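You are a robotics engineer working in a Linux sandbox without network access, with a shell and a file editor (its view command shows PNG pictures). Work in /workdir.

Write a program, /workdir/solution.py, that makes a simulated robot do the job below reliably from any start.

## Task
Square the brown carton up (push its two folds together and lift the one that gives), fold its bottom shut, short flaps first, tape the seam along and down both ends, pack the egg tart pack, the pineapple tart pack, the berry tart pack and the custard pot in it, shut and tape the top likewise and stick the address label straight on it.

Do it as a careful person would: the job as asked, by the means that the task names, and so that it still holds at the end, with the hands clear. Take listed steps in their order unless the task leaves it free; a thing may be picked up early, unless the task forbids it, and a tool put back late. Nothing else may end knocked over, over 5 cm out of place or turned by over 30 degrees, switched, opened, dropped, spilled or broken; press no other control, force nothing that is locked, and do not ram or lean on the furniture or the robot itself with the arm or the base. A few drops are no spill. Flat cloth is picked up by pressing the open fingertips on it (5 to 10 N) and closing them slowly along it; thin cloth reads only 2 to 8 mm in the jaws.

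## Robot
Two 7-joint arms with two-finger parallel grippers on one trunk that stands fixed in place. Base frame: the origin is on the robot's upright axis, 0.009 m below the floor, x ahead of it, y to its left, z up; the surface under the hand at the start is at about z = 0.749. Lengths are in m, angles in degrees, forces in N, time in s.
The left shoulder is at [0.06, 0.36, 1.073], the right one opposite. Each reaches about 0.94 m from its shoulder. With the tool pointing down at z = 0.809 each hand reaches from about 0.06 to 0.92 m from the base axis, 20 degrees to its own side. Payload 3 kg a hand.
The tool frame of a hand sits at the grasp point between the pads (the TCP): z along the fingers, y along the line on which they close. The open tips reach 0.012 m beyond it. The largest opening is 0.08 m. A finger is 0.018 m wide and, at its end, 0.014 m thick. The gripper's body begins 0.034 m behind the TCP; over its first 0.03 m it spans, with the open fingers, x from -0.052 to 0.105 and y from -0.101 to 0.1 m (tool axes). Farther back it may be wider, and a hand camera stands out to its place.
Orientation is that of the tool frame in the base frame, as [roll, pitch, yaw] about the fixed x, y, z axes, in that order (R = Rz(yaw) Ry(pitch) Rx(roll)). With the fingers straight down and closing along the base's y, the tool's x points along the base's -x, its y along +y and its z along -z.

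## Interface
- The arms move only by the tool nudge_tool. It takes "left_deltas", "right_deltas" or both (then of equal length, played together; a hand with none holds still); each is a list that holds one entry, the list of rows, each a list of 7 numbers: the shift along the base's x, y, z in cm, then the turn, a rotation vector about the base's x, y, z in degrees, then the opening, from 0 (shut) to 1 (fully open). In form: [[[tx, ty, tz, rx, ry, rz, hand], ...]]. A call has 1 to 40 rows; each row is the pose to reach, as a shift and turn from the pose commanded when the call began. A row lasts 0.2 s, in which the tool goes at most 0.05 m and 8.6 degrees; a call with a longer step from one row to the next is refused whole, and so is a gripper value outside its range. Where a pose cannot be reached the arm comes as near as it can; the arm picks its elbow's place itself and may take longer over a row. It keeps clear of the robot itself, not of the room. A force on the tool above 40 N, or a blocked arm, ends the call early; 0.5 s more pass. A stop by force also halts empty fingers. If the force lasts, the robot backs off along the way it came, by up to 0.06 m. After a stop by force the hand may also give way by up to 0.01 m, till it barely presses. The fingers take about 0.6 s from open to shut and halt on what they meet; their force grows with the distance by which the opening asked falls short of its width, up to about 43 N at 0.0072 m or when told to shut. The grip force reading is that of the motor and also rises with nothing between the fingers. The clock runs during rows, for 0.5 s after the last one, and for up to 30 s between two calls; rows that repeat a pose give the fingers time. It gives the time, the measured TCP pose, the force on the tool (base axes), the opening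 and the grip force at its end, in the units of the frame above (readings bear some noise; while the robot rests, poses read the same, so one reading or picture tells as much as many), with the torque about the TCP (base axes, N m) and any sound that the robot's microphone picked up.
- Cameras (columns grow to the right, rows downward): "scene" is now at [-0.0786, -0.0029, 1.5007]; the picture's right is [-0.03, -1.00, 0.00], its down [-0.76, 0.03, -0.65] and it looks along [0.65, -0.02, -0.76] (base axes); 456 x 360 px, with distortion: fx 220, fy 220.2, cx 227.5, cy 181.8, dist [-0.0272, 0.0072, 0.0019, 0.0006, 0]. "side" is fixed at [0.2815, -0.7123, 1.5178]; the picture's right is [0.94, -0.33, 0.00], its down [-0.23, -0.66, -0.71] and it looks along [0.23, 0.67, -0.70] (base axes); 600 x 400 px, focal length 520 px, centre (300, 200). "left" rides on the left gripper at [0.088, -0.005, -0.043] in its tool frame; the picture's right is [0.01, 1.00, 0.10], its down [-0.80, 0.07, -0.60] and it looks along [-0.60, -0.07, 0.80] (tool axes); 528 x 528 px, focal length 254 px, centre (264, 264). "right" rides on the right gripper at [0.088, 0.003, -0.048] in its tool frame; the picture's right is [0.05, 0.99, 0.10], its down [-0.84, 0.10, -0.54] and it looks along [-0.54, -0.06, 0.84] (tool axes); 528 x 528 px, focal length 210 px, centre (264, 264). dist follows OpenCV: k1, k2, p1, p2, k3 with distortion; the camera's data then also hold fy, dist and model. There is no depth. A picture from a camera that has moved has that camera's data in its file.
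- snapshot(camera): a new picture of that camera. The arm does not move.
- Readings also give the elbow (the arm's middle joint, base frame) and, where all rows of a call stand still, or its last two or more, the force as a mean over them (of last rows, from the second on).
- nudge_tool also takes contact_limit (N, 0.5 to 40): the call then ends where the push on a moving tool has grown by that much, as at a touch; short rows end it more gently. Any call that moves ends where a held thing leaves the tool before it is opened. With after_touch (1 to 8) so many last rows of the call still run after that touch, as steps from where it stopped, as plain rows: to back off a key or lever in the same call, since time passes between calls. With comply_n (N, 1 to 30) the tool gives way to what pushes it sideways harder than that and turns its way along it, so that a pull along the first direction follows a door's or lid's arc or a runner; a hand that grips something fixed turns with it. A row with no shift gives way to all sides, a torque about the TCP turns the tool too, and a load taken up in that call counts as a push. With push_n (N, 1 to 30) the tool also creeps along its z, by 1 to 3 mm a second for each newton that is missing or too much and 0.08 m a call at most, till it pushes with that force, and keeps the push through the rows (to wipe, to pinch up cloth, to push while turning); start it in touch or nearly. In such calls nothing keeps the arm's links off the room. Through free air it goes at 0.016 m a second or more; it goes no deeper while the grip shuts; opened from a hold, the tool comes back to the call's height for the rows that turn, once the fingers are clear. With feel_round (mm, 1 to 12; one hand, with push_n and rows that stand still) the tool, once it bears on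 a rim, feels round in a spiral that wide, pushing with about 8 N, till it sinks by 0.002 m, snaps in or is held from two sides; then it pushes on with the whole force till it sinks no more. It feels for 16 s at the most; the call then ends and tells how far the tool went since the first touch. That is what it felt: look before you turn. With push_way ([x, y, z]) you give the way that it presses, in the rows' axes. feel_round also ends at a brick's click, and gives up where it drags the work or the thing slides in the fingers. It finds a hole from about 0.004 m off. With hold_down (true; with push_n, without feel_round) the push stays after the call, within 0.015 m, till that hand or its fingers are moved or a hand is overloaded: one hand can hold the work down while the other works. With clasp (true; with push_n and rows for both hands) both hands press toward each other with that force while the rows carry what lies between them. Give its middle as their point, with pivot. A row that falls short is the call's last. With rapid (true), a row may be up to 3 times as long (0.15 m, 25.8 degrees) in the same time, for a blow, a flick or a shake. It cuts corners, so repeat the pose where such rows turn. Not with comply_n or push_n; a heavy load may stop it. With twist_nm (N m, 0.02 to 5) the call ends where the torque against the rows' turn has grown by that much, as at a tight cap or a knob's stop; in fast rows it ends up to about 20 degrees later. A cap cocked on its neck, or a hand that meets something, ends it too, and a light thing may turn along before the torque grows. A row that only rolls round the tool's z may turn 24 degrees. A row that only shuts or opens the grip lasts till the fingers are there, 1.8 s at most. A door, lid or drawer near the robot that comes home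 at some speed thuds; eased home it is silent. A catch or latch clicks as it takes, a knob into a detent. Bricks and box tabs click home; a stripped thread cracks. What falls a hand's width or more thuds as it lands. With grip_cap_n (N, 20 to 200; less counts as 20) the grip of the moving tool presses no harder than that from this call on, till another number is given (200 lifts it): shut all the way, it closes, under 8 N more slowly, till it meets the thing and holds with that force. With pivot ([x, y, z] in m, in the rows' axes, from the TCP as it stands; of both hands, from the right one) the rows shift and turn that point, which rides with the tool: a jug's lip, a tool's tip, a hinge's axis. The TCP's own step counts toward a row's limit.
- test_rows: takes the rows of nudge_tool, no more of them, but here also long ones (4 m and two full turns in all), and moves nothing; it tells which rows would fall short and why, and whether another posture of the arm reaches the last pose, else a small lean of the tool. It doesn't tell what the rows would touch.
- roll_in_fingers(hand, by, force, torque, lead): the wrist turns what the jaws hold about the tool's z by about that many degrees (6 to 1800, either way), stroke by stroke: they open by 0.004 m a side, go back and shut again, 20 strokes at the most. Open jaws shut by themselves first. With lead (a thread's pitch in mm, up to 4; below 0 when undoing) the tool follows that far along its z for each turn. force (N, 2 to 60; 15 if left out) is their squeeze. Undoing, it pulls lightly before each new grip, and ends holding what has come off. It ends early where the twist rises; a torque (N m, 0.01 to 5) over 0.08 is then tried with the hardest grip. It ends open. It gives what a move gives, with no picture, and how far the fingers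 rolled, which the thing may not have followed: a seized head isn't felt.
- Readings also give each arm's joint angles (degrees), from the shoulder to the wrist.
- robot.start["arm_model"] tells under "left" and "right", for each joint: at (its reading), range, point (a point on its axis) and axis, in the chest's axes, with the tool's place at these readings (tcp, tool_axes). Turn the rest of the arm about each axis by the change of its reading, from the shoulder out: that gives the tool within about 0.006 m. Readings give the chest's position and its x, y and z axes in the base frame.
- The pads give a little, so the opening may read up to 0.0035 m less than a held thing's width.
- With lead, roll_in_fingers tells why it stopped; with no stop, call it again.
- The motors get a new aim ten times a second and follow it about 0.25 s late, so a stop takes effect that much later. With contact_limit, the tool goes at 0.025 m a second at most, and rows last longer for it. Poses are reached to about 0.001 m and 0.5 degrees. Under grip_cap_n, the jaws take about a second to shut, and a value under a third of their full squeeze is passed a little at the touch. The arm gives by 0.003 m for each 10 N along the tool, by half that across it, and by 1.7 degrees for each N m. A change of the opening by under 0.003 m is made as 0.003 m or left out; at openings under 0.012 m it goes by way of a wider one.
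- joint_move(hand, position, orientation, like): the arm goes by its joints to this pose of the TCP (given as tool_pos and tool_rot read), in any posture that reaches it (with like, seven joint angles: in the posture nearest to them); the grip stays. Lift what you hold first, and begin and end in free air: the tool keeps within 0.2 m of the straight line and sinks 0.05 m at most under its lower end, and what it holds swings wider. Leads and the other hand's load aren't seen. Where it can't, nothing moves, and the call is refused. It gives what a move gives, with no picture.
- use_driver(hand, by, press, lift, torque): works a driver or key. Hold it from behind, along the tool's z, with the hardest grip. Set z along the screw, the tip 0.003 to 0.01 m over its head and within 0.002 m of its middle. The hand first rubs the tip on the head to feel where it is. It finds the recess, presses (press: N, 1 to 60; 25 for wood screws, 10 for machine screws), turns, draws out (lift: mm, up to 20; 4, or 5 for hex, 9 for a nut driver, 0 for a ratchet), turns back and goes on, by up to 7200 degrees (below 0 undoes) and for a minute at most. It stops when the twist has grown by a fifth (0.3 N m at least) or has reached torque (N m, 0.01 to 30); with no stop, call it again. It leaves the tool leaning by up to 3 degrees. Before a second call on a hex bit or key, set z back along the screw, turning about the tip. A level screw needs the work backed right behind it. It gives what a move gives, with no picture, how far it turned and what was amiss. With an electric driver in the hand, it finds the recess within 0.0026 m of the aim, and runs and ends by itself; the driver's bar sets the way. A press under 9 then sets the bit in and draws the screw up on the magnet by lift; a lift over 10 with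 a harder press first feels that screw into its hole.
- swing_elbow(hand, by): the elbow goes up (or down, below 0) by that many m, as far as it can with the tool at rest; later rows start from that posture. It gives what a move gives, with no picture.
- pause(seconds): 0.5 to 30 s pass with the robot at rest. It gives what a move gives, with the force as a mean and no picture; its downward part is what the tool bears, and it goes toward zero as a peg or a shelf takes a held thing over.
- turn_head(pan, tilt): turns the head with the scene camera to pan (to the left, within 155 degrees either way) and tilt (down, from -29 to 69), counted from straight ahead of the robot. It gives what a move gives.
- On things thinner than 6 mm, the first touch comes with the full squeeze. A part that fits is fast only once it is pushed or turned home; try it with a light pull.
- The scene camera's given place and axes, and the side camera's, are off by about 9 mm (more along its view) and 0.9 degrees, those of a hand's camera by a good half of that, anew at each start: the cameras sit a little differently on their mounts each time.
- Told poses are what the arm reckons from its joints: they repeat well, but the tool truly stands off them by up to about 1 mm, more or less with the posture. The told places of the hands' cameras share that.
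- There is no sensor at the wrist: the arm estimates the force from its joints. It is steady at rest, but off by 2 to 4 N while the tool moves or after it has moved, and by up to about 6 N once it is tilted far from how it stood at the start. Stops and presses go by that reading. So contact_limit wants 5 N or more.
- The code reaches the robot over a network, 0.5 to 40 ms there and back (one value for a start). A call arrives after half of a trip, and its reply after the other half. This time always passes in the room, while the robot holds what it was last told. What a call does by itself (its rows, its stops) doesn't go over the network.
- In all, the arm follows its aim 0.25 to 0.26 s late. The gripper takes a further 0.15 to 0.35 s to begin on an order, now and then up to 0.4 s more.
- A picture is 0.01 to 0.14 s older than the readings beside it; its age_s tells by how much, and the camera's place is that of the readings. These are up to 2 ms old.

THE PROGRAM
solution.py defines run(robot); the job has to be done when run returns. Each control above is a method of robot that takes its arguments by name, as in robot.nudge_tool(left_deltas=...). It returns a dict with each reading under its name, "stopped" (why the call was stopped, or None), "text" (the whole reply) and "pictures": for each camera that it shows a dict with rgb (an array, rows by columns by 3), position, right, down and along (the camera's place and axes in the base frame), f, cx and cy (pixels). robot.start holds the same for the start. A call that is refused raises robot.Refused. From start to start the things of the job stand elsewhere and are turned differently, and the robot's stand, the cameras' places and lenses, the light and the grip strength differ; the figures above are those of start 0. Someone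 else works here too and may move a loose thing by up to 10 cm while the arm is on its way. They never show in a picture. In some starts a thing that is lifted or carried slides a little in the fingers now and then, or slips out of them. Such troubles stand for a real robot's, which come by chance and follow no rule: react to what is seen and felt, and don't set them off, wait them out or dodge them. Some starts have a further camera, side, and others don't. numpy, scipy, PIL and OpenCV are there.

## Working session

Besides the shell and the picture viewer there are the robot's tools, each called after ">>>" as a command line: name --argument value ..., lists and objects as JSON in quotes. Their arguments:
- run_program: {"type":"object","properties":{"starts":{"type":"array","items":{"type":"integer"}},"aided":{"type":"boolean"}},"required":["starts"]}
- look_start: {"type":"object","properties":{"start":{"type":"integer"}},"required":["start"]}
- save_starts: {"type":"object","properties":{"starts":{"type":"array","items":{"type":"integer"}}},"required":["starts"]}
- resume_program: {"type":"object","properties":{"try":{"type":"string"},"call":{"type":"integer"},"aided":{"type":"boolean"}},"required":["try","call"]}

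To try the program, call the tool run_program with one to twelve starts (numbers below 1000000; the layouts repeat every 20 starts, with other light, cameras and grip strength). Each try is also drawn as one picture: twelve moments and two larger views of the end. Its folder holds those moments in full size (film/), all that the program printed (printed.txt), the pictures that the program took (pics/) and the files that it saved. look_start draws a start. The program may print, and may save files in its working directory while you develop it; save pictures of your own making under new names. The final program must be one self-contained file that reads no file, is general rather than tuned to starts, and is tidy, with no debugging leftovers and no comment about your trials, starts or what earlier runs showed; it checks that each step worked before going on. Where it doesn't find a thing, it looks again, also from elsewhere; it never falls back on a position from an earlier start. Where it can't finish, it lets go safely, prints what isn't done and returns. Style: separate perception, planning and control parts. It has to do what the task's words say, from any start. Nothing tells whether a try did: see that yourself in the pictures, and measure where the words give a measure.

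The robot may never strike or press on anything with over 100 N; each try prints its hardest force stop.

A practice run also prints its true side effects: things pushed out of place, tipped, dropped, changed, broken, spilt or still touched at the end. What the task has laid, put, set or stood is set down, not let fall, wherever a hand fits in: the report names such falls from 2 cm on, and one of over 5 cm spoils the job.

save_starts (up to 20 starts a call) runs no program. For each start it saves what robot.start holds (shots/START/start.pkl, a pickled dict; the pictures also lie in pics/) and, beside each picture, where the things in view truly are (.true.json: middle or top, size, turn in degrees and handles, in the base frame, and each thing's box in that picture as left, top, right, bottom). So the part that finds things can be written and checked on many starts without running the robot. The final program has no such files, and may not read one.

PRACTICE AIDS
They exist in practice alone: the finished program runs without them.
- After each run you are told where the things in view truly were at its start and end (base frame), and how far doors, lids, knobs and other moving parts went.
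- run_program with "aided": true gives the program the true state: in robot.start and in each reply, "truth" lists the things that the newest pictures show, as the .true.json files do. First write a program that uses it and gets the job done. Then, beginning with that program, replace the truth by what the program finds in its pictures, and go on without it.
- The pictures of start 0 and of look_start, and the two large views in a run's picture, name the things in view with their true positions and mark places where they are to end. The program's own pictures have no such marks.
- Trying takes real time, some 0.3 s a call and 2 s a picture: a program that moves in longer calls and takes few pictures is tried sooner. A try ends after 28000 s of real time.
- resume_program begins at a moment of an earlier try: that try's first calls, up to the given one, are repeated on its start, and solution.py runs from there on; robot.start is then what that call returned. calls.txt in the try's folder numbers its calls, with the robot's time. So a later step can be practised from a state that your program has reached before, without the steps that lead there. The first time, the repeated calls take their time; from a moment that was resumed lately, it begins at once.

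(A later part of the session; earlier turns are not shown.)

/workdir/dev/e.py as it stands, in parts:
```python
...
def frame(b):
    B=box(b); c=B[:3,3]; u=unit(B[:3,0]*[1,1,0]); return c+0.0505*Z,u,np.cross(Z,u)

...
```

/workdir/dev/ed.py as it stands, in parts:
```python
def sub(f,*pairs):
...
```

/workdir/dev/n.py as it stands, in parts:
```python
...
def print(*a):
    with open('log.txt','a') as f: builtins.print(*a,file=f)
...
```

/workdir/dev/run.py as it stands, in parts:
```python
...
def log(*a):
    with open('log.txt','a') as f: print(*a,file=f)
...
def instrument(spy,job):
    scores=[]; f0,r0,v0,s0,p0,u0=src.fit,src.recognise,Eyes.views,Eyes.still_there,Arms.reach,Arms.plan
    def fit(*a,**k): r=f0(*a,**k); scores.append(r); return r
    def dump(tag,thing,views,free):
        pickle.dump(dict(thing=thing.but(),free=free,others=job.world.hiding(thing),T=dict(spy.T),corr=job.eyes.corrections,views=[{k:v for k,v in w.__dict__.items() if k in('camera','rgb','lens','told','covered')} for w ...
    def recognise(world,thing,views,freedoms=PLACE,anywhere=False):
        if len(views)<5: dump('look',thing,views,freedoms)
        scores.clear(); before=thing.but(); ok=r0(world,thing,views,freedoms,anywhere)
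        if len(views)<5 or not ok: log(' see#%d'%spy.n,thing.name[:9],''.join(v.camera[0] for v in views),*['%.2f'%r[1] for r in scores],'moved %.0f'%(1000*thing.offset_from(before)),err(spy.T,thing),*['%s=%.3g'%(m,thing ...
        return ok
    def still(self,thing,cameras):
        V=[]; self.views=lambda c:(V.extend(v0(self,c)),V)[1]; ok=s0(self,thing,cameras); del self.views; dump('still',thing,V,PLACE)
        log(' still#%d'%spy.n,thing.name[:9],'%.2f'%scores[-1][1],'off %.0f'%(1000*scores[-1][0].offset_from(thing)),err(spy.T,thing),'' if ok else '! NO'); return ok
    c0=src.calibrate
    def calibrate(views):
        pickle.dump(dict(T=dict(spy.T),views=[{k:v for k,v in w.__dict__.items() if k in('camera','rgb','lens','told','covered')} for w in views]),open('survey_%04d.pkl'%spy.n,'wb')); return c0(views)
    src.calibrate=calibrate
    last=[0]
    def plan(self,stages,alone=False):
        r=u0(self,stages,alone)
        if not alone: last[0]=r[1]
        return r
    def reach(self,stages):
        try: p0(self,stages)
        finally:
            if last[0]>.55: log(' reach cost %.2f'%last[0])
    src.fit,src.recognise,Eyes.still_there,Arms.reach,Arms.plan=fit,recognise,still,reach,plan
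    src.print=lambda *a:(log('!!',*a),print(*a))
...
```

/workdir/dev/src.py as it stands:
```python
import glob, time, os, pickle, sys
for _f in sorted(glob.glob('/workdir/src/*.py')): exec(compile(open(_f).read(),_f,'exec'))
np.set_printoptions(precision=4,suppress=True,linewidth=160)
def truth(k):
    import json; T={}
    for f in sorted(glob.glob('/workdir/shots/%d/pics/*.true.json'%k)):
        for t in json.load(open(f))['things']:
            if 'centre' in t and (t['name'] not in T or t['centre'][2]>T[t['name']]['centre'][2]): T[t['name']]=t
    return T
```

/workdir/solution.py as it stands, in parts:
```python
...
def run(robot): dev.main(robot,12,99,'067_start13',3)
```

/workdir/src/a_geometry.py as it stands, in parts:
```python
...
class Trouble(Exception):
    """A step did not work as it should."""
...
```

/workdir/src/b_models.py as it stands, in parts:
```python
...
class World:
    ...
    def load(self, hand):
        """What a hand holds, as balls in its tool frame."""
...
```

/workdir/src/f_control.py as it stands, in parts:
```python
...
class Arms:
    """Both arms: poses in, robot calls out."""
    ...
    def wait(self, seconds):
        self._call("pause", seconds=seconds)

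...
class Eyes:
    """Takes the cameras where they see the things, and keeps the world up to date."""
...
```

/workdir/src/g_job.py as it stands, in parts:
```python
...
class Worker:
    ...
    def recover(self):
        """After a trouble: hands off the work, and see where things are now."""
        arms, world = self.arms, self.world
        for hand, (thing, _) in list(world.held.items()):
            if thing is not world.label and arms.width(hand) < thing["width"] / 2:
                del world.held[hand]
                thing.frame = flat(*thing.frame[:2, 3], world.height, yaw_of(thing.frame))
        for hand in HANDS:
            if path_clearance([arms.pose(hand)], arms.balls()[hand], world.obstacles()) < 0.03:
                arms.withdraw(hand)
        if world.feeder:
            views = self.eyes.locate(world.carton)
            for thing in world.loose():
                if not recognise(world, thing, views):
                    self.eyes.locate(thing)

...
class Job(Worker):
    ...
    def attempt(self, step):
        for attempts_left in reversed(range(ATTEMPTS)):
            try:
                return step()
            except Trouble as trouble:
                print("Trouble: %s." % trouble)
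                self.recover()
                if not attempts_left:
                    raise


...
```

```bash
cd /workdir && cat src/c_perception.py && cd dev && python3 -c "
from src import *
job,n,T=pickle.load(open('/workdir/runs/068_start13/state_22.pkl','rb'))
for k in ('egg tart pack','red tape gun','address label','brown carton back top flap'): print(T[k])
print(list(T))"
```

```text
# ======================================================================================
# Perception
# ======================================================================================

CAMERAS = ("left", "right", "scene")
COLOURS = {  # hue, saturation, and brightness in proportion to the table's
    "table": ((115, 200), (0.13, 0.6), (0, 9)), "table in any light": ((105, 225), (0.11, 0.6), (0, 9)),
    "brown": ((12, 48), (0.22, 1), (0, 9)),
    "yellow": ((36, 62), (0.48, 1), (0, 9)), "lime": ((62, 108), (0.25, 1), (0, 9)),
    "pink": ((-45, -4), (0.25, 0.62), (0, 9)), "blue": ((203, 240), (0.32, 1), (0, 9)),
    "red to orange": ((-14, 39), (0.48, 1), (0, 9)), "white": ((-80, 280), (0, 0.14), (1.3, 9))}
PLACE = ("x", "y", "yaw")
GOOD_FIT = 0.55
CELL = 0.01
TABLE_GRID = np.stack(np.meshgrid(np.arange(0.15, 1.25, CELL), np.arange(-0.8, 0.7, CELL), [0.0], indexing="ij"), -1)[:, :, 0]


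class View:
    """A picture without distortion, its camera's frame, and what the robot itself (blocks and balls) covers of it."""

    def __init__(self, camera, picture, blocks, balls):
        self.camera, self.rgb, self.masks = camera, picture["rgb"], {}
        self.lens = np.array([[picture["f"], 0, picture["cx"] - 0.5],
                              [0, picture.get("fy", picture["f"]), picture["cy"] - 0.5], [0, 0, 1]])
        if "dist" in picture:
            self.rgb = cv2.undistort(self.rgb, self.lens, np.array(picture["dist"]))
        axes = np.column_stack([picture["right"], picture["down"], picture["along"]])
        self.told = self.frame = pose(picture["position"], Rotation.from_matrix(axes).as_matrix())
        covered = np.uint8(self.silhouette(blocks))
        for *centre, radius in balls:
            way = centre - self.frame[:3, 3]
            depth = way @ self.frame[:3, 2]
            if depth > max(radius, 0.4 * norm(way)):
                size = 1.15 * radius * self.lens[0, 0] * norm(way) / depth ** 2
                cv2.circle(covered, self.project(np.array(centre)).astype(int).tolist(), int(size) + 3, 1, -1)
        self.covered = covered > 0

    def correct(self, mount, white):
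        self.frame = self.told @ mount
        self.smooth = cv2.GaussianBlur((self.rgb / white).astype(np.float32), (0, 0), 0.7)
        self.hsv = cv2.cvtColor(self.smooth, cv2.COLOR_RGB2HSV)
        self.hsv[..., 0] = wrap(self.hsv[..., 0] - 100) + 100
        self.masks = {}

    def mask(self, colour):
        if colour not in self.masks:
            low, high = np.array(COLOURS[colour], float).T
            mask = cv2.inRange(self.hsv, low, high) > 0
            self.masks[colour] = mask if "table" in colour else ndimage.binary_fill_holes(mask & ~self.covered)
        return self.masks[colour]

    def project(self, points):
        seen = (points - self.frame[:3, 3]) @ self.frame[:3, :3]
        return seen[..., :2] / np.maximum(seen[..., 2:], 0.002) * self.lens.diagonal()[:2] + self.lens[:2, 2]

    def silhouette(self, blocks):
        mask = np.zeros(self.rgb.shape[:2], np.uint8)
        for block in blocks:
            hull = cv2.convexHull((self.project(block.corners()).clip(-9000, 9000) * 4).astype(np.int32))
            cv2.fillConvexPoly(mask, hull, 1, shift=2)
        return mask > 0

    def distance(self, block):
        return norm(block.frame[:3, 3] - self.frame[:3, 3])


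def pick(mask, pixels):
    """A mask's values at pixels, False outside the picture."""
    column, row = np.moveaxis((pixels + 1.5).clip(0, np.array(mask.shape[::-1]) + 1).astype(int), -1, 0)
    return np.pad(mask, 1)[row, column]


def white_balance(views):
    """The colour that a camera gives to a grey as bright as the table."""
    pixels = np.vstack([view.rgb[::4, ::4].reshape(-1, 3) for view in views]) + 0.5
    bright, white = pixels[(pixels.sum(1) > np.median(pixels.sum(1))) & (pixels.max(1) < 250)], np.ones(3)
    for limit in (0.4, 0.25, 0.15, 0.1):
        grey = bright[(bright / white).min(1) > (1 - limit) * (bright / white).max(1)]
        white = np.median(grey / grey.mean(1, keepdims=True), axis=0)
    hue, saturation, value = cv2.cvtColor((pixels / white).astype(np.float32)[None], cv2.COLOR_RGB2HSV)[0].T
    return white * np.median(value[(abs(hue - 160) < 35) & (saturation > 0.15) & (value > 30)])


def match_features(views):
    """Pairs of rays that seem to show one spot: the numbers of their views (n, 2) and the rays (n, 2, 3)."""
    rays, looks = [], []
    for view in views:
        finder = cv2.SIFT_create(900, contrastThreshold=0.015, enable_precise_upscale=True)
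        spots, look = finder.detectAndCompute(cv2.cvtColor(view.rgb, cv2.COLOR_RGB2GRAY), np.uint8(~view.covered))
        rays.append([unit(inv(view.lens) @ (*spot.pt, 1)) for spot in spots])
        looks.append(np.sqrt(look / look.sum(1, keepdims=True)))
    matches = [((i, j), (rays[i][best.queryIdx], rays[j][best.trainIdx]))
               for i, j in itertools.combinations(range(len(views)), 2)
               for best, second in cv2.BFMatcher().knnMatch(looks[i], looks[j], k=2) if best.distance < 0.78 * second.distance]
    return map(np.array, zip(*matches))


def calibrate(views):
    """How each camera truly sits against its told place, so that matched rays meet; and the spots where they do."""
    def mounts(errors):
        return {camera: pose(error[:3] * 0.005, Rotation.from_rotvec(error[3:] * 0.5, degrees=True).as_matrix())
                for camera, error in zip(CAMERAS, errors.reshape(-1, 6))}

    def misses(errors):
        mount = mounts(errors)
        frames = np.array([view.told @ mount[view.camera] for view in views])[pairs]
        first, second = np.einsum("nkij,nkj->kni", frames[..., :3, :3], rays)
        across, base = np.cross(first, second), frames[:, 1, :3, 3] - frames[:, 0, :3, 3]
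        spread = norm(across, axis=1) + 1e-9
        ranges = [(np.cross(base, ray) * across).sum(1) / spread ** 2 for ray in (second, first)]
        return (230 * (base * across).sum(1) / spread / np.hypot(*ranges), (np.minimum(*ranges) > 0.12) & (spread > 0.05),
                frames[:, 0, :3, 3] + first * ranges[0][:, None])

    pairs, rays = match_features(views)
    errors = np.zeros(6 * len(CAMERAS))
    for gate in (15, 4, 1.5):
        miss, plausible, _ = misses(errors)
        good = plausible & (abs(miss) < gate)
        errors = least_squares(lambda e: np.append(misses(e)[0][good], 0.3 * e), errors, loss="cauchy", f_scale=gate / 4).x
    return mounts(errors), misses(errors)[2][good]


def colour_share(views, colour, points):
    """For each point, in which part of the views that could show it it has this colour."""
    shown, coloured = 0.0, 0.0
    for view in views:
        pixels = view.project(points)
        shown, coloured = shown + pick(~view.covered, pixels), coloured + pick(view.mask(colour), pixels)
    return coloured / np.maximum(shown, (len(views) + 3) / 4)


def guess(thing, views, places):
    """Up to three copies of a thing, placed and turned so that its colour shows all over it and not beside it."""
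    def some(points, count):
        return points[np.random.default_rng(0).permutation(len(points))[:count]]

    def share(points, yaw=0):
        return colour_share(views, thing.colour, places[:, None] + at(turn(Z, yaw), points)).mean(1)

    blocks = thing.but(pose()).coloured_blocks()
    within = some(np.vstack([block.points(block.half.max() / 2, 0.004) for block in blocks]), 60)
    corners = np.vstack([block.corners() for block in blocks])
    low, high = corners.min(0), corners.max(0)
    around = Block(pose(), low - (0.02, 0.02, 0), (*high[:2] + 0.02, low[2])).points(0.02)
    around = some(around[Block(pose(), low, high).distance(around) > 0.015], 30)
    middle = within[np.argsort(norm(within[:, :2], axis=1))[:8]]
    places = places[np.argsort(0.6 * share(around[:8]) - share(middle))[:1000]]
    yaws = yaw_of(thing.frame) + wrap(np.arange(0, thing.period, 15), thing.period)
    scores = np.array([share(within, yaw) - 0.6 * share(around, yaw) for yaw in yaws])
    for _ in range(3):
        if scores.max() > 0.2:
            i, j = np.unravel_index(scores.argmax(), scores.shape)
            yield thing.but(flat(*places[j], yaws[i]))
            scores[np.ix_(abs(wrap(yaws - yaws[i], thing.period)) < 40, norm(places - places[j], axis=1) < 0.04)] = 0


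def outline(view, blocks, others):
    """Points along the outline that blocks show, as mixes of their corners, and the outward normals there."""
    corners = [block.corners() for block in blocks]
    pixels, one = view.project(np.vstack(corners)), np.eye(sum(map(len, corners)))
    ahead = (np.vstack(corners) - view.frame[:3, 3]) @ view.frame[:3, 2] > 0.02
    mixes, normals = [one[:0]], [pixels[:0]]
    for numbers in np.split(np.arange(len(one)), np.cumsum([len(part) for part in corners])[:-1]):
        ring = numbers[cv2.convexHull(np.float32(pixels[numbers]), returnPoints=False)[:, 0]]
        for i, j in zip(ring, np.roll(ring, -1)):
            way = pixels[j] - pixels[i]
            count = min(round(norm(way) / 4), 40)
            if count and ahead[i] and ahead[j]:
                part = (np.arange(count)[:, None] + 0.5) / count
                mixes.append(one[i] * (1 - part) + one[j] * part)
                normals.append(np.tile(unit((way[1], -way[0])), (count, 1)))
    mixes, normals = np.vstack(mixes), np.vstack(normals)
    points = mixes @ np.vstack(corners)
    spots = view.project(points)
    shape = cv2.morphologyEx(np.uint8(view.silhouette(blocks)), cv2.MORPH_CLOSE, np.ones((5, 5))) > 0
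    free = pick(~(shape | view.covered), spots + 3 * normals) & pick(~view.covered, spots - 3 * normals)
    for block in others:
        free &= ~block.hides(view.frame[:3, 3], points)
    return mixes[free], normals[free]


def find_edges(view, colour, spots, normals, reach):
    """How many pixels along each normal the colour ends; NaN where it doesn't within reach."""
    steps = np.arange(-reach - 3, reach + 4)
    lines = np.float32(spots[:, None] + steps[:, None] * normals[:, None])
    ending = ndimage.correlate1d(np.float32(pick(view.mask(colour), lines)), (1, 1, 1, 0, -1, -1, -1), axis=1)
    contrast = norm(np.gradient(cv2.remap(view.smooth, lines, None, cv2.INTER_LINEAR, borderMode=cv2.BORDER_REPLICATE), axis=1), axis=2)
    score = ((ending >= 2) * contrast * (1 - 0.5 * abs(steps) / reach))[:, 3:-3]
    best = score.argmax(1) + 3
    before, peak, after = (contrast[np.arange(len(spots)), best + k] for k in (-1, 0, 1))
    fraction = ((after - before) / np.maximum(4 * peak - 2 * before - 2 * after, 1e-6)).clip(-1, 1)
    return np.where(score.max(1) > 0, steps[best] + fraction, np.nan)


def fit(thing, views, freedoms, others=(), reaches=(0.025, 0.015, 0.008, 0.004, 0.004)):
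    """A copy of the thing whose outline lies on the pictures' edges, and the part of the outline that does."""
    def corners_of(twin):
        return np.vstack([block.corners() for block in twin.coloured_blocks()])

    nearest = [min(map(view.distance, thing.coloured_blocks())) for view in views]
    for reach in reaches:
        blocks, corners = thing.coloured_blocks(), corners_of(thing)
        variants = np.array([corners_of(thing.varied(name, 1)) for name in freedoms])
        slopes, gaps = [np.zeros((0, len(freedoms)))], [np.zeros(0)]
        for view, near in zip(views, nearest):
            mixes, normals = outline(view, blocks, others)
            if len(mixes):
                spots = view.project(mixes @ corners)
                gaps.append(find_edges(view, thing.colour, spots, normals, max(2, round(reach * view.lens[0, 0] / near))))
                slopes.append(((view.project(mixes @ variants) - spots) * normals).sum(2).T)
        slopes, gaps, change = np.vstack(slopes), np.nan_to_num(np.hstack(gaps), nan=1e4), np.zeros(len(freedoms))
        for scale in np.geomspace(reach * 400, reach * 150, 6):
            weighted = slopes.T / (1 + ((gaps - slopes @ change) / scale) ** 2) * (gaps < 1e3)
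            change = np.linalg.solve(weighted @ slopes + 0.05 * np.eye(len(freedoms)), weighted @ gaps)
        for name, steps in zip(freedoms, change):
            thing = thing.varied(name, steps)
    return thing, (abs(gaps - slopes @ change) < 2).sum() / (len(gaps) + 4)


def find_table(views, height):
    """The table, as a block whose x axis points away from the robot."""
    green = ndimage.binary_opening(colour_share(views, "table", TABLE_GRID + height * Z) > 0.45)
    if not green.any():
        raise Trouble("the table is not to be seen")
    parts = ndimage.label(ndimage.binary_dilation(green, iterations=5))[0] * green
    cells = TABLE_GRID[parts == np.bincount(parts[green]).argmax()]
    frame = turn(Z, wrap(cv2.minAreaRect(np.float32(cells[:, :2]))[2], 90))
    cells = at(inv(frame), cells)
    return Block(frame, cells.min(0), cells.max(0) + height * Z)


def before_leaflet(spots, stacks):
    """Which points of upright stacks lie before and above the leaning board on which most of the spots lie."""
    if len(spots) < 30:
        return False
    first, second, third = spots[np.random.default_rng(0).integers(len(spots), size=(3, 300))]
    normals = np.cross(second - first, third - first)
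    on_plane = abs(((spots[:, None] - first) * normals).sum(2)) < 0.004 * norm(normals, axis=1)
    spots = spots[on_plane[:, on_plane.sum(0).argmax()]]
    normal = np.linalg.svd(spots - spots.mean(0), full_matrices=False)[2][2]
    to_board = inv(aim(spots.mean(0), normal * normal[2], Z))
    _, across, before = np.moveaxis(at(to_board, stacks), -1, 0)
    low, high = np.percentile(at(to_board, spots)[:, 1], (1, 99))
    return (len(spots) > 25) & (across > low - 0.07) & (across < high + 0.07) & (before > 0.01) & (before[:, :1] < 0.015)


class Clutter:
    """Whatever stands on the table without being part of the job.

    Space counts as taken unless a picture shows the table, the leaflet or a known thing through it.
    """
    LAYERS = 30

    def __init__(self, views, spots, table, known):
        def showing(masks, points):
            return np.sum([pick(mask, view.project(points)) for view, mask in zip(views, masks)], axis=0)

        self.origin = TABLE_GRID[0, 0] + 2 * table.half[2] * Z
        cells = TABLE_GRID + self.origin[2] * Z
        green = [ndimage.binary_opening(view.mask("table in any light") & ~view.covered) for view in views]
        shapes = [view.silhouette(known) for view in views]
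        unknown = [~(shape | view.covered) for view, shape in zip(views, shapes)]
        bare = (showing(green, cells) > 0) | (showing(unknown, cells) < 2)
        under = np.min([block.distance(TABLE_GRID + block.frame[2, 3] * Z) for block in known], axis=0) < 0.018
        doubtful = ndimage.binary_opening((table.distance(cells - 0.1 * Z) < -0.01) & ~bare & ~under, np.ones((3, 3)))
        stacks = cells[doubtful][:, None] + np.arange(self.LAYERS)[:, None] * CELL * Z
        raised = spots[(spots[:, 2] > self.origin[2] + 0.02) & (table.distance(spots - 0.35 * Z) < 0)]
        raised = raised[np.min([block.distance(raised) for block in known], axis=0) > 0.015]
        empty = (showing(green, stacks).cumsum(1) + showing(shapes, stacks) > 0) | before_leaflet(raised, stacks)
        taken = np.zeros(bare.shape + (self.LAYERS + 14,), bool)
        taken[doubtful, :self.LAYERS] = np.maximum.accumulate(~empty[:, ::-1], axis=1)[:, ::-1]
        taken[-1] = True
        self.field = (ndimage.distance_transform_edt(~taken) - 0.5) * CELL

    def distance(self, points):
        return ndimage.map_coordinates(self.field, np.moveaxis(points - self.origin, -1, 0) / CELL, order=1, mode="nearest")


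def right_way_round(blank, views):
    """The blank, or a copy turned half round, whichever has its slots where the pictures show dark lines."""
    def contrast(twin):
        lines = [pick(view.hsv[..., 2] * ~view.covered, view.project(at(twin.frame, twin.SLOTS))) for view in views]
        return ((np.median(lines, axis=1) - np.min(lines, axis=1)) * np.all(lines, axis=1)).sum()

    return max(blank, blank.but(blank.frame @ turn(Z, 180)), key=contrast)


def recognise(world, thing, views, freedoms=PLACE, anywhere=False):
    """Update a thing from pictures, seeking it where it was or anywhere on the table. True if it is found."""
    starts = [thing]
    if anywhere:
        level = world.height + (thing.FEEDER_HEIGHT if thing is world.label else 0)
        starts = guess(thing, views, TABLE_GRID[world.table.distance(TABLE_GRID + 0.5 * Z) < 0.03] + level * Z)
    fits = [fit(start, views, freedoms, world.hiding(thing)) for start in starts]
    twin, score = max(fits, key=lambda found: found[1], default=(None, 0))
    if score > GOOD_FIT:
        thing.become(right_way_round(twin, views) if isinstance(thing, Blank) and anywhere else twin)
    return score > GOOD_FIT


def take_stock(world, views, spots):
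    """Fill in the world from pictures of the whole table. Gives the names of the things that they don't show."""
    world.table = find_table(views, world.height)
    known_size = [world.gun, world.label, world.carton]
    missing = [thing.name for thing in known_size if not recognise(world, thing, views, PLACE + ("z",), anywhere=True)]
    if missing:
        return missing
    levels = np.array([thing.frame[2, 3] for thing in known_size]) - (0, Label.FEEDER_HEIGHT, 0)
    world.height = np.median(levels)
    for thing in world.goods:
        if not recognise(world, thing, views, PLACE + tuple(thing.measures), anywhere=True):
            missing.append(thing.name)
    if missing:
        return missing
    for thing, level in zip(known_size, levels):
        thing.frame = shift(0, 0, world.height - level) @ thing.frame
        recognise(world, thing, views)
    table = world.table = find_table(views, world.height)
    feeder = world.feeder = world.label.feeder()
    side_table = Block(table.frame, table.half * (-1, 1, -1) + 0.02 * Y, table.half + (0, 0.6, 0.06))
    world.fixed = [table, side_table, feeder, Clutter(views, spots, table, world.blocks() + world.label.blocks() + [feeder])]
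    return []


{'name': 'egg tart pack', 'centre': [0.483, -0.018, 0.758], 'size': [0.117, 0.059, 0.037], 'yaw': -111.0, 'tilt': 0, 'foot_top_z': [0.739, 0.776]}
{'name': 'red tape gun', 'centre': [0.624, -0.455, 0.761], 'size': [0.307, 0.125, 0.058], 'yaw': 12.0, 'tilt': 0, 'foot_top_z': [0.732, 0.79], 'handles': [[0.536, -0.491, 0.761]]}
{'name': 'address label', 'centre': [0.545, -0.088, 0.837], 'size': [0.076, 0.114, 0.0], 'yaw': -110.0, 'tilt': 0, 'foot_top_z': [0.837, 0.838]}
{'name': 'brown carton back top flap', 'centre': [0.546, -0.089, 0.835], 'handles': [[0.558, -0.06, 0.835]], 'moves': 'turns', 'axis': [-0.92, 0.38, 0.0], 'pivot': [0.53, -0.127, 0.835], 'now': 90.2, 'shut_open': [90.0, 0.0]}
['brown carton', 'egg tart pack', 'brown carton inside', 'pineapple tart pack', 'berry tart pack', 'custard pot', 'address label', 'red tape gun', 'brown carton back wall', 'brown carton back top flap', 'brown carton back bottom flap', 'brown carton front top flap', 'label feeder', 'brown carton front bottom flap', 'brown carton left wall', 'brown carton left top flap', 'folded white t-shirt', 'brown carton left bottom flap', 'white t-shirt', 'brown carton right bottom flap', 'brown carton right wall', 'brown carton right top flap', 'carton leaflet']
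```

```bash
cd /workdir/dev && cat ed.py && python3 - <<'E'
from ed import sub
sub('/workdir/dev/run.py', "    src.fit,src.recognise,Eyes.still_there", """    k0=Arms._call; slid={}
    def _call(self,control,**a):
        k0(self,control,**a)
        for hand,(thing,grip) in self.world.held.items():
            t=spy.seen.get(thing.name.replace('tape','red tape'))
            if t and control!='snapshot' and not isinstance(thing,Label):
                c=at(thing.frame,0,0,.029 if isinstance(thing,Gun) else thing['height']/2); d=1000*(np.array(t['centre'])-c)@thing.frame[:3,:3]
                if norm(d-slid.get(thing.name,ORIGIN))>(8 if isinstance(thing,Gun) else 3): log('  ~slid',thing.name[:9],d.round(),'tilt',t.get('tilt'),'(%.0f)'%math.degrees(math.acos(min(1,thing.frame[2,2])))); slid[thing.name]=d
    Arms._call=_call
    src.fit,src.recognise,Eyes.still_there""")
sub('g', '''        arms, world = self.arms, self.world
        for hand, (thing, _) in list(world.held.items()):
            if thing is not world.label and arms.width''', '''        arms, world = self.arms, self.world
        arms.wait(1)
        for hand, (thing, _) in list(world.held.items()):
            if thing is not world.label and arms.width''',
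'''        for attempts_left in reversed(range(ATTEMPTS)):
            try:
                return step()
            except Trouble as trouble:
                print("Trouble: %s." % trouble)
                self.recover()
                if not attempts_left:
                    raise
''','''        for number in range(ATTEMPTS):
            try:
                if number:
                    self.recover()
                return step()
            except Trouble as trouble:
                print("Trouble: %s." % trouble)
        raise Trouble("%d attempts have failed" % ATTEMPTS)
''')
E
cd /workdir; dev/go 0 99 "" 3
```

```text
def sub(f,*pairs):
    import glob
    p=f if '/' in f else glob.glob('/workdir/src/%s*.py'%f)[0]; s=open(p).read()
    for a,b in zip(pairs[::2],pairs[1::2]):
        if '...»' in a:
            x,y=a.split('...»'); i=s.index(x); j=s.index(y,i+len(x)); s=s[:i]+b+s[j:]
        else:
            assert s.count(a)==1,(s.count(a),a); s=s.replace(a,b)
    open(p,'w').write(s)
```

>>> run_program --starts '[20,21,22,23,24,25]' --aided true

```text
start 20: the program ran to its end; ended at 572 s after 358 calls; force stops 0; side effects: egg tarts broken; egg tarts is still touched; picture: runs/069_start20/film.png
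truly, at the start (base frame, m): brown carton middle [0.434, -0.007, 0.75], turned -62.0 degrees; egg tart pack middle [0.351, 0.189, 0.766], turned -105.0 degrees; brown carton inside top [0.394, -0.027, 0.832], turned -62.0 degrees; pineapple tart pack middle [0.645, 0.089, 0.766], turned -126.0 degrees; berry tart pack middle [0.508, 0.255, 0.766], turned -88.0 degrees; custard pot middle [0.601, 0.258, 0.777], turned -129.0 degrees; address label middle [0.776, -0.291, 0.824], turned -74.0 degrees; folded white t-shirt middle [0.449, 0.48, 0.798], turned -86.0 degrees; brown carton left top flap middle [0.493, 0.069, 0.757], turned to 0.0 degrees (shut 90.0, open 0.0); brown carton back wall middle [0.508, -0.149, 0.76], turned to 178.0 degrees (shut 90.0, open 0.0); folded white t-shirt middle [0.46, 0.489, 0.777], turned -85.0 degrees; brown carton back top flap middle [0.589, -0.106, 0.76], turned to 0.0 degrees (shut 90.0, open 0.0); folded white t-shirt middle [0.457, 0.479, 0.758], turned -87.0 degrees; brown carton front top flap middle [0.515, 0.036, 0.75], turned to 0.0 degrees (shut 90.0, open 0.0); brown carton back bottom flap middle [0.427, -0.191, 0.76], turned to 0.0 degrees (shut 90.0, open 0.0); brown carton left wall middle [0.415, 0.029, 0.757], turned to 2.0 degrees (shut 90.0, open 0.0)
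truly, at the end (base frame, m): brown carton middle [0.614, -0.026, 0.801], turned -64.0 degrees; egg tart pack middle [0.532, -0.035, 0.987], turned 27.0 degrees; brown carton inside top [0.541, -0.062, 0.756], turned -64.0 degrees; pineapple tart pack middle [0.671, 0.16, 0.766], turned -126.0 degrees; berry tart pack middle [0.508, 0.255, 0.766], turned -88.0 degrees; custard pot middle [0.601, 0.258, 0.777], turned -129.0 degrees; address label middle [0.776, -0.291, 0.824], turned -74.0 degrees; brown carton left top flap middle [0.487, 0.046, 0.888], turned to -0.0 degrees (shut 90.0, open 0.0); brown carton front top flap middle [0.642, -0.012, 0.878], turned to -50.2 degrees (shut 90.0, open 0.0); brown carton back top flap middle [0.441, -0.115, 0.878], turned to -50.2 degrees (shut 90.0, open 0.0); brown carton right top flap middle [0.596, -0.172, 0.888], turned to -0.0 degrees (shut 90.0, open 0.0); brown carton back wall middle [0.469, -0.101, 0.801], turned to 91.2 degrees (shut 90.0, open 0.0); brown carton left wall middle [0.487, 0.046, 0.801], turned to 88.8 degrees (shut 90.0, open 0.0); brown carton right wall middle [0.596, -0.173, 0.801], turned to 88.8 degrees (shut 90.0, open 0.0); brown carton left bottom flap middle [0.506, 0.01, 0.754], turned to 89.9 degrees (shut 90.0, open 0.0); brown carton front bottom flap middle [0.578, -0.044, 0.75], turned to 90.1 degrees (shut 90.0, open 0.0)
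truly, parts that move: brown carton left top flap turns from 90 (shut) to 0 (open) degrees: 0 at the start, 0 to 0 on the way, -0 at the end; brown carton back wall turns from 90 (shut) to 0 (open) degrees: 178 at the start, 45 to 178 on the way, 91.2 at the end; brown carton back top flap turns from 90 (shut) to 0 (open) degrees: 0 at the start, -87 to 0.5 on the way, -50.2 at the end; brown carton front top flap turns from 90 (shut) to 0 (open) degrees: 0 at the start, -87 to 0.9 on the way, -50.2 at the end; brown carton back bottom flap turns from 90 (shut) to 0 (open) degrees: 0 at the start, 0 to 90.3 on the way, 90.2 at the end; brown carton left wall turns from 90 (shut) to 0 (open) degrees: 2 at the start, 2 to 135 on the way, 88.8 at the end; brown carton front bottom flap turns from 90 (shut) to 0 (open) degrees: 0 at the start, 0 to 90.3 on the way, 90.1 at the end; brown carton left bottom flap turns from 90 (shut) to 0 (open) degrees: 0 at the start, 0 to 145.2 on the way, 89.9 at the end
Trouble: a move was cut short (out of reach).
Trouble: a move was cut short (out of reach).
Trouble: a move was cut short (out of reach).
gave up at 11 pack item 1 of 4

start 21: the program ran to its end; ended at 519 s after 330 calls; force stops 1, the hardest at 40 N; side effects: none; picture: runs/069_start21/film.png
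truly, at the start (base frame, m): brown carton middle [0.565, -0.039, 0.744], turned -87.0 degrees; egg tart pack middle [0.348, 0.138, 0.76], turned -85.0 degrees; brown carton inside top [0.521, -0.042, 0.826], turned -87.0 degrees; pineapple tart pack middle [0.554, 0.201, 0.76], turned -95.0 degrees; berry tart pack middle [0.47, 0.199, 0.76], turned -107.0 degrees; custard pot middle [0.655, 0.175, 0.77], turned -89.0 degrees; address label middle [0.781, -0.382, 0.818], turned -98.0 degrees; brown carton back wall middle [0.574, -0.199, 0.754], turned to 178.0 degrees (shut 90.0, open 0.0); folded white t-shirt middle [0.521, 0.426, 0.792], turned -92.0 degrees; brown carton back bottom flap middle [0.483, -0.204, 0.754], turned to 0.0 degrees (shut 90.0, open 0.0); brown carton back top flap middle [0.666, -0.194, 0.754], turned to 0.0 degrees (shut 90.0, open 0.0); brown carton left wall middle [0.563, 0.001, 0.751], turned to 2.0 degrees (shut 90.0, open 0.0); brown carton right bottom flap middle [0.489, -0.244, 0.747], turned to -0.0 degrees (shut 90.0, open 0.0); folded white t-shirt middle [0.532, 0.434, 0.771], turned -91.0 degrees; brown carton right top flap middle [0.664, -0.234, 0.747], turned to -0.0 degrees (shut 90.0, open 0.0); brown carton left top flap middle [0.65, 0.006, 0.751], turned to 0.0 degrees (shut 90.0, open 0.0)
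truly, at the end (base frame, m): brown carton middle [0.617, -0.039, 0.795], turned -64.0 degrees; egg tart pack middle [0.512, -0.001, 0.768], turned -151.0 degrees; brown carton inside top [0.544, -0.075, 0.75], turned -64.0 degrees; pineapple tart pack middle [0.554, 0.201, 0.76], turned -95.0 degrees; berry tart pack middle [0.47, 0.199, 0.76], turned -107.0 degrees; custard pot middle [0.655, 0.175, 0.77], turned -89.0 degrees; address label middle [0.781, -0.382, 0.818], turned -98.0 degrees; brown carton front top flap middle [0.646, -0.026, 0.872], turned to -50.4 degrees (shut 90.0, open 0.0); brown carton right top flap middle [0.598, -0.186, 0.882], turned to -0.0 degrees (shut 90.0, open 0.0); brown carton left top flap middle [0.491, 0.033, 0.882], turned to 0.0 degrees (shut 90.0, open 0.0); brown carton back top flap middle [0.443, -0.127, 0.871], turned to -50.7 degrees (shut 90.0, open 0.0); brown carton back wall middle [0.471, -0.113, 0.795], turned to 90.9 degrees (shut 90.0, open 0.0); brown carton right wall middle [0.598, -0.186, 0.795], turned to 89.1 degrees (shut 90.0, open 0.0); brown carton left wall middle [0.491, 0.033, 0.795], turned to 89.1 degrees (shut 90.0, open 0.0); brown carton front bottom flap middle [0.581, -0.057, 0.744], turned to 90.2 degrees (shut 90.0, open 0.0); brown carton back bottom flap middle [0.508, -0.095, 0.744], turned to 90.2 degrees (shut 90.0, open 0.0)
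truly, parts that move: brown carton back wall turns from 90 (shut) to 0 (open) degrees: 178 at the start, 45 to 178 on the way, 90.9 at the end; brown carton back bottom flap turns from 90 (shut) to 0 (open) degrees: 0 at the start, 0 to 90.3 on the way, 90.2 at the end; brown carton back top flap turns from 90 (shut) to 0 (open) degrees: 0 at the start, -87.8 to 1 on the way, -50.7 at the end; brown carton left wall turns from 90 (shut) to 0 (open) degrees: 2 at the start, 2 to 135 on the way, 89.1 at the end; brown carton right bottom flap turns from 90 (shut) to 0 (open) degrees: -0 at the start, -0 to 145.4 on the way, 89.9 at the end; brown carton right top flap turns from 90 (shut) to 0 (open) degrees: -0 at the start, -0 to -0 on the way, -0 at the end; brown carton left top flap turns from 90 (shut) to 0 (open) degrees: 0 at the start, 0 to 0 on the way, 0 at the end; brown carton front bottom flap turns from 90 (shut) to 0 (open) degrees: 0 at the start, 0 to 90.3 on the way, 90.2 at the end
Trouble: a move was cut short (out of reach).
Trouble: a move was cut short (out of reach).
Trouble: a move was cut short (out of reach).
gave up at 11 pack item 1 of 4

start 22: the program ran to its end; ended at 506 s after 328 calls; force stops 0; side effects: none; picture: runs/069_start22/film.png
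truly, at the start (base frame, m): egg tart pack middle [0.458, 0.231, 0.757], turned -73.0 degrees; brown carton inside top [0.363, -0.011, 0.823], turned -87.0 degrees; pineapple tart pack middle [0.633, 0.213, 0.757], turned -71.0 degrees; berry tart pack middle [0.359, 0.208, 0.757], turned 90.0 degrees; custard pot middle [0.668, 0.089, 0.77], turned 62.0 degrees; address label middle [0.732, -0.376, 0.814], turned -89.0 degrees; brown carton back top flap middle [0.506, -0.164, 0.751], turned to 0.0 degrees (shut 90.0, open 0.0); brown carton back wall middle [0.415, -0.169, 0.751], turned to 178.0 degrees (shut 90.0, open 0.0); brown carton right wall middle [0.417, -0.209, 0.744], turned to 2.0 degrees (shut 90.0, open 0.0); red tape gun middle [0.522, -0.369, 0.768], turned 53.0 degrees; brown carton front top flap middle [0.499, -0.005, 0.741], turned to 0.0 degrees (shut 90.0, open 0.0); brown carton left top flap middle [0.493, 0.035, 0.748], turned to 0.0 degrees (shut 90.0, open 0.0); brown carton back bottom flap middle [0.324, -0.173, 0.751], turned to 0.0 degrees (shut 90.0, open 0.0); brown carton right bottom flap middle [0.33, -0.213, 0.744], turned to -0.0 degrees (shut 90.0, open 0.0); brown carton left wall middle [0.405, 0.031, 0.748], turned to 2.0 degrees (shut 90.0, open 0.0); folded white t-shirt middle [0.52, 0.458, 0.788], turned -94.0 degrees
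truly, at the end (base frame, m): brown carton middle [0.615, -0.035, 0.792], turned -64.0 degrees; egg tart pack middle [0.513, -0.004, 0.764], turned -152.0 degrees; brown carton inside top [0.542, -0.071, 0.747], turned -64.0 degrees; pineapple tart pack middle [0.633, 0.213, 0.757], turned -71.0 degrees; berry tart pack middle [0.359, 0.208, 0.757], turned 90.0 degrees; custard pot middle [0.73, 0.1, 0.77], turned 62.0 degrees; address label middle [0.732, -0.376, 0.814], turned -89.0 degrees; brown carton right top flap middle [0.596, -0.181, 0.879], turned to 0.0 degrees (shut 90.0, open 0.0); brown carton front top flap middle [0.643, -0.022, 0.869], turned to -48.8 degrees (shut 90.0, open 0.0); brown carton left top flap middle [0.489, 0.038, 0.879], turned to -0.0 degrees (shut 90.0, open 0.0); brown carton back top flap middle [0.441, -0.122, 0.869], turned to -49.6 degrees (shut 90.0, open 0.0); brown carton back wall middle [0.469, -0.108, 0.792], turned to 90.5 degrees (shut 90.0, open 0.0); brown carton right wall middle [0.596, -0.181, 0.792], turned to 89.5 degrees (shut 90.0, open 0.0); brown carton left wall middle [0.489, 0.038, 0.792], turned to 89.5 degrees (shut 90.0, open 0.0); brown carton front bottom flap middle [0.579, -0.053, 0.741], turned to 90.2 degrees (shut 90.0, open 0.0); brown carton back bottom flap middle [0.506, -0.09, 0.741], turned to 90.2 degrees (shut 90.0, open 0.0)
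truly, parts that move: brown carton back top flap turns from 90 (shut) to 0 (open) degrees: 0 at the start, -86.3 to 1.1 on the way, -49.6 at the end; brown carton back wall turns from 90 (shut) to 0 (open) degrees: 178 at the start, 45 to 178 on the way, 90.5 at the end; brown carton right wall turns from 90 (shut) to 0 (open) degrees: 2 at the start, 2 to 135 on the way, 89.5 at the end; brown carton front top flap turns from 90 (shut) to 0 (open) degrees: 0 at the start, -85.1 to 0.8 on the way, -48.8 at the end; brown carton left top flap turns from 90 (shut) to 0 (open) degrees: 0 at the start, 0 to 0 on the way, -0 at the end; brown carton back bottom flap turns from 90 (shut) to 0 (open) degrees: 0 at the start, 0 to 90.3 on the way, 90.2 at the end; brown carton right bottom flap turns from 90 (shut) to 0 (open) degrees: -0 at the start, -0 to 144.9 on the way, 89.9 at the end; brown carton left wall turns from 90 (shut) to 0 (open) degrees: 2 at the start, 2 to 135 on the way, 89.5 at the end
Trouble: a move was cut short (out of reach).
Trouble: a move was cut short (out of reach).
Trouble: a move was cut short (out of reach).
gave up at 11 pack item 1 of 4

start 23: the program ran to its end; ended at 916 s after 580 calls; force stops 0; side effects: none; picture: runs/069_start23/film.png
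truly, at the start (base frame, m): brown carton middle [0.554, -0.062, 0.74], turned -131.0 degrees; egg tart pack middle [0.592, 0.18, 0.754], turned -102.0 degrees; brown carton inside top [0.521, -0.033, 0.822], turned -131.0 degrees; pineapple tart pack middle [0.514, 0.212, 0.754], turned -107.0 degrees; berry tart pack middle [0.407, 0.103, 0.754], turned -74.0 degrees; custard pot middle [0.684, 0.147, 0.765], turned 175.0 degrees; address label middle [0.806, -0.39, 0.814], turned -107.0 degrees; folded white t-shirt middle [0.587, 0.44, 0.787], turned -96.0 degrees; folded white t-shirt middle [0.599, 0.447, 0.767], turned -95.0 degrees; brown carton back wall middle [0.449, -0.182, 0.75], turned to 178.0 degrees (shut 90.0, open 0.0); brown carton back top flap middle [0.518, -0.243, 0.75], turned to 0.0 degrees (shut 90.0, open 0.0); folded white t-shirt middle [0.594, 0.438, 0.747], turned -97.0 degrees; brown carton right wall middle [0.422, -0.213, 0.743], turned to 2.0 degrees (shut 90.0, open 0.0); brown carton right top flap middle [0.488, -0.27, 0.743], turned to -0.0 degrees (shut 90.0, open 0.0); brown carton back bottom flap middle [0.38, -0.122, 0.75], turned to 0.0 degrees (shut 90.0, open 0.0); brown carton front top flap middle [0.623, -0.122, 0.74], turned to 0.0 degrees (shut 90.0, open 0.0)
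truly, at the end (base frame, m): brown carton middle [0.592, 0.025, 0.791], turned -23.0 degrees; egg tart pack middle [0.485, -0.017, 0.761], turned -111.0 degrees; brown carton inside top [0.56, -0.051, 0.746], turned -23.0 degrees; pineapple tart pack middle [0.641, -0.08, 0.762], turned 66.0 degrees; berry tart pack middle [0.563, -0.049, 0.758], turned 68.0 degrees; custard pot middle [0.562, -0.05, 0.801], turned -77.0 degrees; address label middle [0.545, -0.088, 0.843], turned -113.0 degrees
truly, parts that move: brown carton back wall turns from 90 (shut) to 0 (open) degrees: 178 at the start, 45 to 178 on the way, 90.5 at the end; brown carton back top flap turns from 90 (shut) to 0 (open) degrees: 0 at the start, -87.5 to 90.3 on the way, 90.3 at the end; brown carton right wall turns from 90 (shut) to 0 (open) degrees: 2 at the start, 2 to 135 on the way, 89.5 at the end; brown carton right top flap turns from 90 (shut) to 0 (open) degrees: -0 at the start, -0 to 119.7 on the way, 90 at the end; brown carton back bottom flap turns from 90 (shut) to 0 (open) degrees: 0 at the start, 0 to 90.3 on the way, 90 at the end; brown carton front top flap turns from 90 (shut) to 0 (open) degrees: 0 at the start, -87.3 to 90.3 on the way, 90.2 at the end; brown carton left wall turns from 90 (shut) to 0 (open) degrees: 2 at the start, 2 to 135 on the way, 89.5 at the end; brown carton right bottom flap turns from 90 (shut) to 0 (open) degrees: -0 at the start, -0 to 146.5 on the way, 89.7 at the end

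start 24: the program ran to its end; ended at 201 s after 121 calls; force stops 0; side effects: none; picture: runs/069_start24/film.png
truly, at the start (base frame, m): brown carton middle [0.45, 0.073, 0.744], turned -92.0 degrees; egg tart pack middle [0.281, 0.254, 0.759], turned 102.0 degrees; brown carton inside top [0.405, 0.074, 0.825], turned -92.0 degrees; pineapple tart pack middle [0.394, 0.292, 0.759], turned 51.0 degrees; berry tart pack middle [0.653, 0.063, 0.759], turned -141.0 degrees; custard pot middle [0.586, 0.25, 0.77], turned -138.0 degrees; address label middle [0.822, -0.248, 0.817], turned -107.0 degrees; brown carton back wall middle [0.445, -0.087, 0.753], turned to 178.0 degrees (shut 90.0, open 0.0); brown carton back top flap middle [0.536, -0.09, 0.753], turned to 0.0 degrees (shut 90.0, open 0.0); brown carton right wall middle [0.443, -0.127, 0.746], turned to 2.0 degrees (shut 90.0, open 0.0); brown carton right top flap middle [0.531, -0.13, 0.746], turned to -0.0 degrees (shut 90.0, open 0.0); brown carton back bottom flap middle [0.353, -0.084, 0.753], turned to 0.0 degrees (shut 90.0, open 0.0); brown carton right bottom flap middle [0.356, -0.124, 0.746], turned to -0.0 degrees (shut 90.0, open 0.0); brown carton front top flap middle [0.541, 0.07, 0.744], turned to 0.0 degrees (shut 90.0, open 0.0); brown carton left wall middle [0.451, 0.113, 0.75], turned to 2.0 degrees (shut 90.0, open 0.0); brown carton left top flap middle [0.539, 0.11, 0.75], turned to 0.0 degrees (shut 90.0, open 0.0)
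truly, at the end (base frame, m): brown carton middle [0.442, -0.048, 0.744], turned -90.0 degrees; egg tart pack middle [0.281, 0.254, 0.759], turned 102.0 degrees; brown carton inside top [0.398, -0.048, 0.825], turned -90.0 degrees; pineapple tart pack middle [0.394, 0.292, 0.759], turned 51.0 degrees; berry tart pack middle [0.471, 0.18, 0.759], turned -141.0 degrees; custard pot middle [0.586, 0.25, 0.77], turned -138.0 degrees; address label middle [0.822, -0.248, 0.817], turned -107.0 degrees; brown carton left wall middle [0.442, 0.071, 0.826], turned to 88.1 degrees (shut 90.0, open 0.0); brown carton left top flap middle [0.529, 0.071, 0.826], turned to -0.0 degrees (shut 90.0, open 0.0); brown carton left bottom flap middle [0.354, 0.071, 0.826], turned to -0.0 degrees (shut 90.0, open 0.0); brown carton back wall middle [0.442, -0.053, 0.907], turned to 91.9 degrees (shut 90.0, open 0.0); brown carton back top flap middle [0.534, -0.053, 0.906], turned to 1.5 degrees (shut 90.0, open 0.0); brown carton front top flap middle [0.533, -0.048, 0.744], turned to 0.1 degrees (shut 90.0, open 0.0); brown carton back bottom flap middle [0.351, -0.054, 0.907], turned to 0.0 degrees (shut 90.0, open 0.0); brown carton front bottom flap middle [0.351, -0.049, 0.744], turned to 0.2 degrees (shut 90.0, open 0.0); brown carton right wall middle [0.443, -0.173, 0.826], turned to 88.1 degrees (shut 90.0, open 0.0)
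truly, parts that move: brown carton back wall turns from 90 (shut) to 0 (open) degrees: 178 at the start, 45 to 178 on the way, 91.9 at the end; brown carton back top flap turns from 90 (shut) to 0 (open) degrees: 0 at the start, 0 to 1.6 on the way, 1.5 at the end; brown carton right wall turns from 90 (shut) to 0 (open) degrees: 2 at the start, 2 to 135 on the way, 88.1 at the end; brown carton right top flap turns from 90 (shut) to 0 (open) degrees: -0 at the start, -0 to -0 on the way, -0 at the end; brown carton back bottom flap turns from 90 (shut) to 0 (open) degrees: 0 at the start, 0 to 0 on the way, 0 at the end; brown carton right bottom flap turns from 90 (shut) to 0 (open) degrees: -0 at the start, -0 to -0 on the way, -0 at the end; brown carton front top flap turns from 90 (shut) to 0 (open) degrees: 0 at the start, 0 to 0.1 on the way, 0.1 at the end; brown carton left wall turns from 90 (shut) to 0 (open) degrees: 2 at the start, 2 to 135 on the way, 88.1 at the end
Trouble: a move was cut short (out of reach).
Trouble: a move was cut short (out of reach).
Trouble: a move was cut short (out of reach).
gave up at 2 bring the carton between the arms

start 25: the program ran to its end; ended at 137 s after 93 calls; force stops 0; side effects: none; picture: runs/069_start25/film.png
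truly, at the start (base frame, m): brown carton middle [0.459, 0.139, 0.751], turned -86.0 degrees; egg tart pack middle [0.433, 0.339, 0.767], turned 92.0 degrees; brown carton inside top [0.414, 0.136, 0.832], turned -86.0 degrees; pineapple tart pack middle [0.327, 0.371, 0.767], turned 104.0 degrees; berry tart pack middle [0.519, 0.355, 0.767], turned -72.0 degrees; custard pot middle [0.637, 0.301, 0.777], turned 56.0 degrees; address label middle [0.76, -0.189, 0.824], turned -86.0 degrees; folded white t-shirt middle [0.452, 0.61, 0.798], turned -86.0 degrees; folded white t-shirt middle [0.462, 0.619, 0.778], turned -84.0 degrees; folded white t-shirt middle [0.459, 0.609, 0.758], turned -87.0 degrees; brown carton back wall middle [0.471, -0.02, 0.76], turned to 178.0 degrees (shut 90.0, open 0.0); brown carton right wall middle [0.474, -0.06, 0.753], turned to 2.0 degrees (shut 90.0, open 0.0); brown carton back top flap middle [0.562, -0.013, 0.76], turned to 0.0 degrees (shut 90.0, open 0.0); brown carton back bottom flap middle [0.38, -0.027, 0.76], turned to 0.0 degrees (shut 90.0, open 0.0); brown carton right bottom flap middle [0.387, -0.067, 0.753], turned to -0.0 degrees (shut 90.0, open 0.0); red tape gun middle [0.505, -0.241, 0.778], turned 34.0 degrees
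truly, at the end (base frame, m): brown carton middle [0.457, 0.148, 0.755], turned -86.0 degrees; egg tart pack middle [0.67, 0.181, 0.767], turned 92.0 degrees; brown carton inside top [0.413, 0.141, 0.837], turned -86.0 degrees; pineapple tart pack middle [0.327, 0.371, 0.767], turned 104.0 degrees; berry tart pack middle [0.519, 0.355, 0.767], turned -72.0 degrees; custard pot middle [0.637, 0.301, 0.777], turned 56.0 degrees; address label middle [0.76, -0.189, 0.824], turned -86.0 degrees; brown carton back bottom flap middle [0.378, -0.019, 0.759], turned to 0.1 degrees (shut 90.0, open 0.0); brown carton right bottom flap middle [0.385, -0.058, 0.751], turned to 0.2 degrees (shut 90.0, open 0.0); brown carton back wall middle [0.469, -0.012, 0.759], turned to 178.0 degrees (shut 90.0, open 0.0); brown carton right wall middle [0.472, -0.052, 0.751], turned to 2.0 degrees (shut 90.0, open 0.0); red tape gun middle [0.504, -0.21, 0.78], turned 67.0 degrees; brown carton back top flap middle [0.56, -0.005, 0.759], turned to -0.4 degrees (shut 90.0, open 0.0); brown carton front bottom flap middle [0.366, 0.141, 0.755], turned to 0.1 degrees (shut 90.0, open 0.0); brown carton left wall middle [0.454, 0.187, 0.763], turned to 2.0 degrees (shut 90.0, open 0.0); brown carton left bottom flap middle [0.367, 0.181, 0.763], turned to -0.0 degrees (shut 90.0, open 0.0)
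truly, parts that move: brown carton back wall turns from 90 (shut) to 0 (open) degrees: 178 at the start, 178 to 178 on the way, 178 at the end; brown carton right wall turns from 90 (shut) to 0 (open) degrees: 2 at the start, 2 to 2 on the way, 2 at the end; brown carton back top flap turns from 90 (shut) to 0 (open) degrees: 0 at the start, -0.4 to 0 on the way, -0.4 at the end; brown carton back bottom flap turns from 90 (shut) to 0 (open) degrees: 0 at the start, 0 to 0.1 on the way, 0.1 at the end; brown carton right bottom flap turns from 90 (shut) to 0 (open) degrees: -0 at the start, -0 to 0.2 on the way, 0.2 at the end; brown carton front top flap turns from 90 (shut) to 0 (open) degrees: 0 at the start, 0 to 0.2 on the way, 0.2 at the end; brown carton front bottom flap turns from 90 (shut) to 0 (open) degrees: 0 at the start, 0 to 0.1 on the way, 0.1 at the end; brown carton left wall turns from 90 (shut) to 0 (open) degrees: 2 at the start, 2 to 2 on the way, 2 at the end
Trouble: the arm was stopped (stopped (right hand): the held thing left the tool; the commanded pose is now the measured one).
Trouble: a move was cut short (out of reach).
Trouble: a move was cut short (out of reach).
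gave up at 1 square the carton up
```

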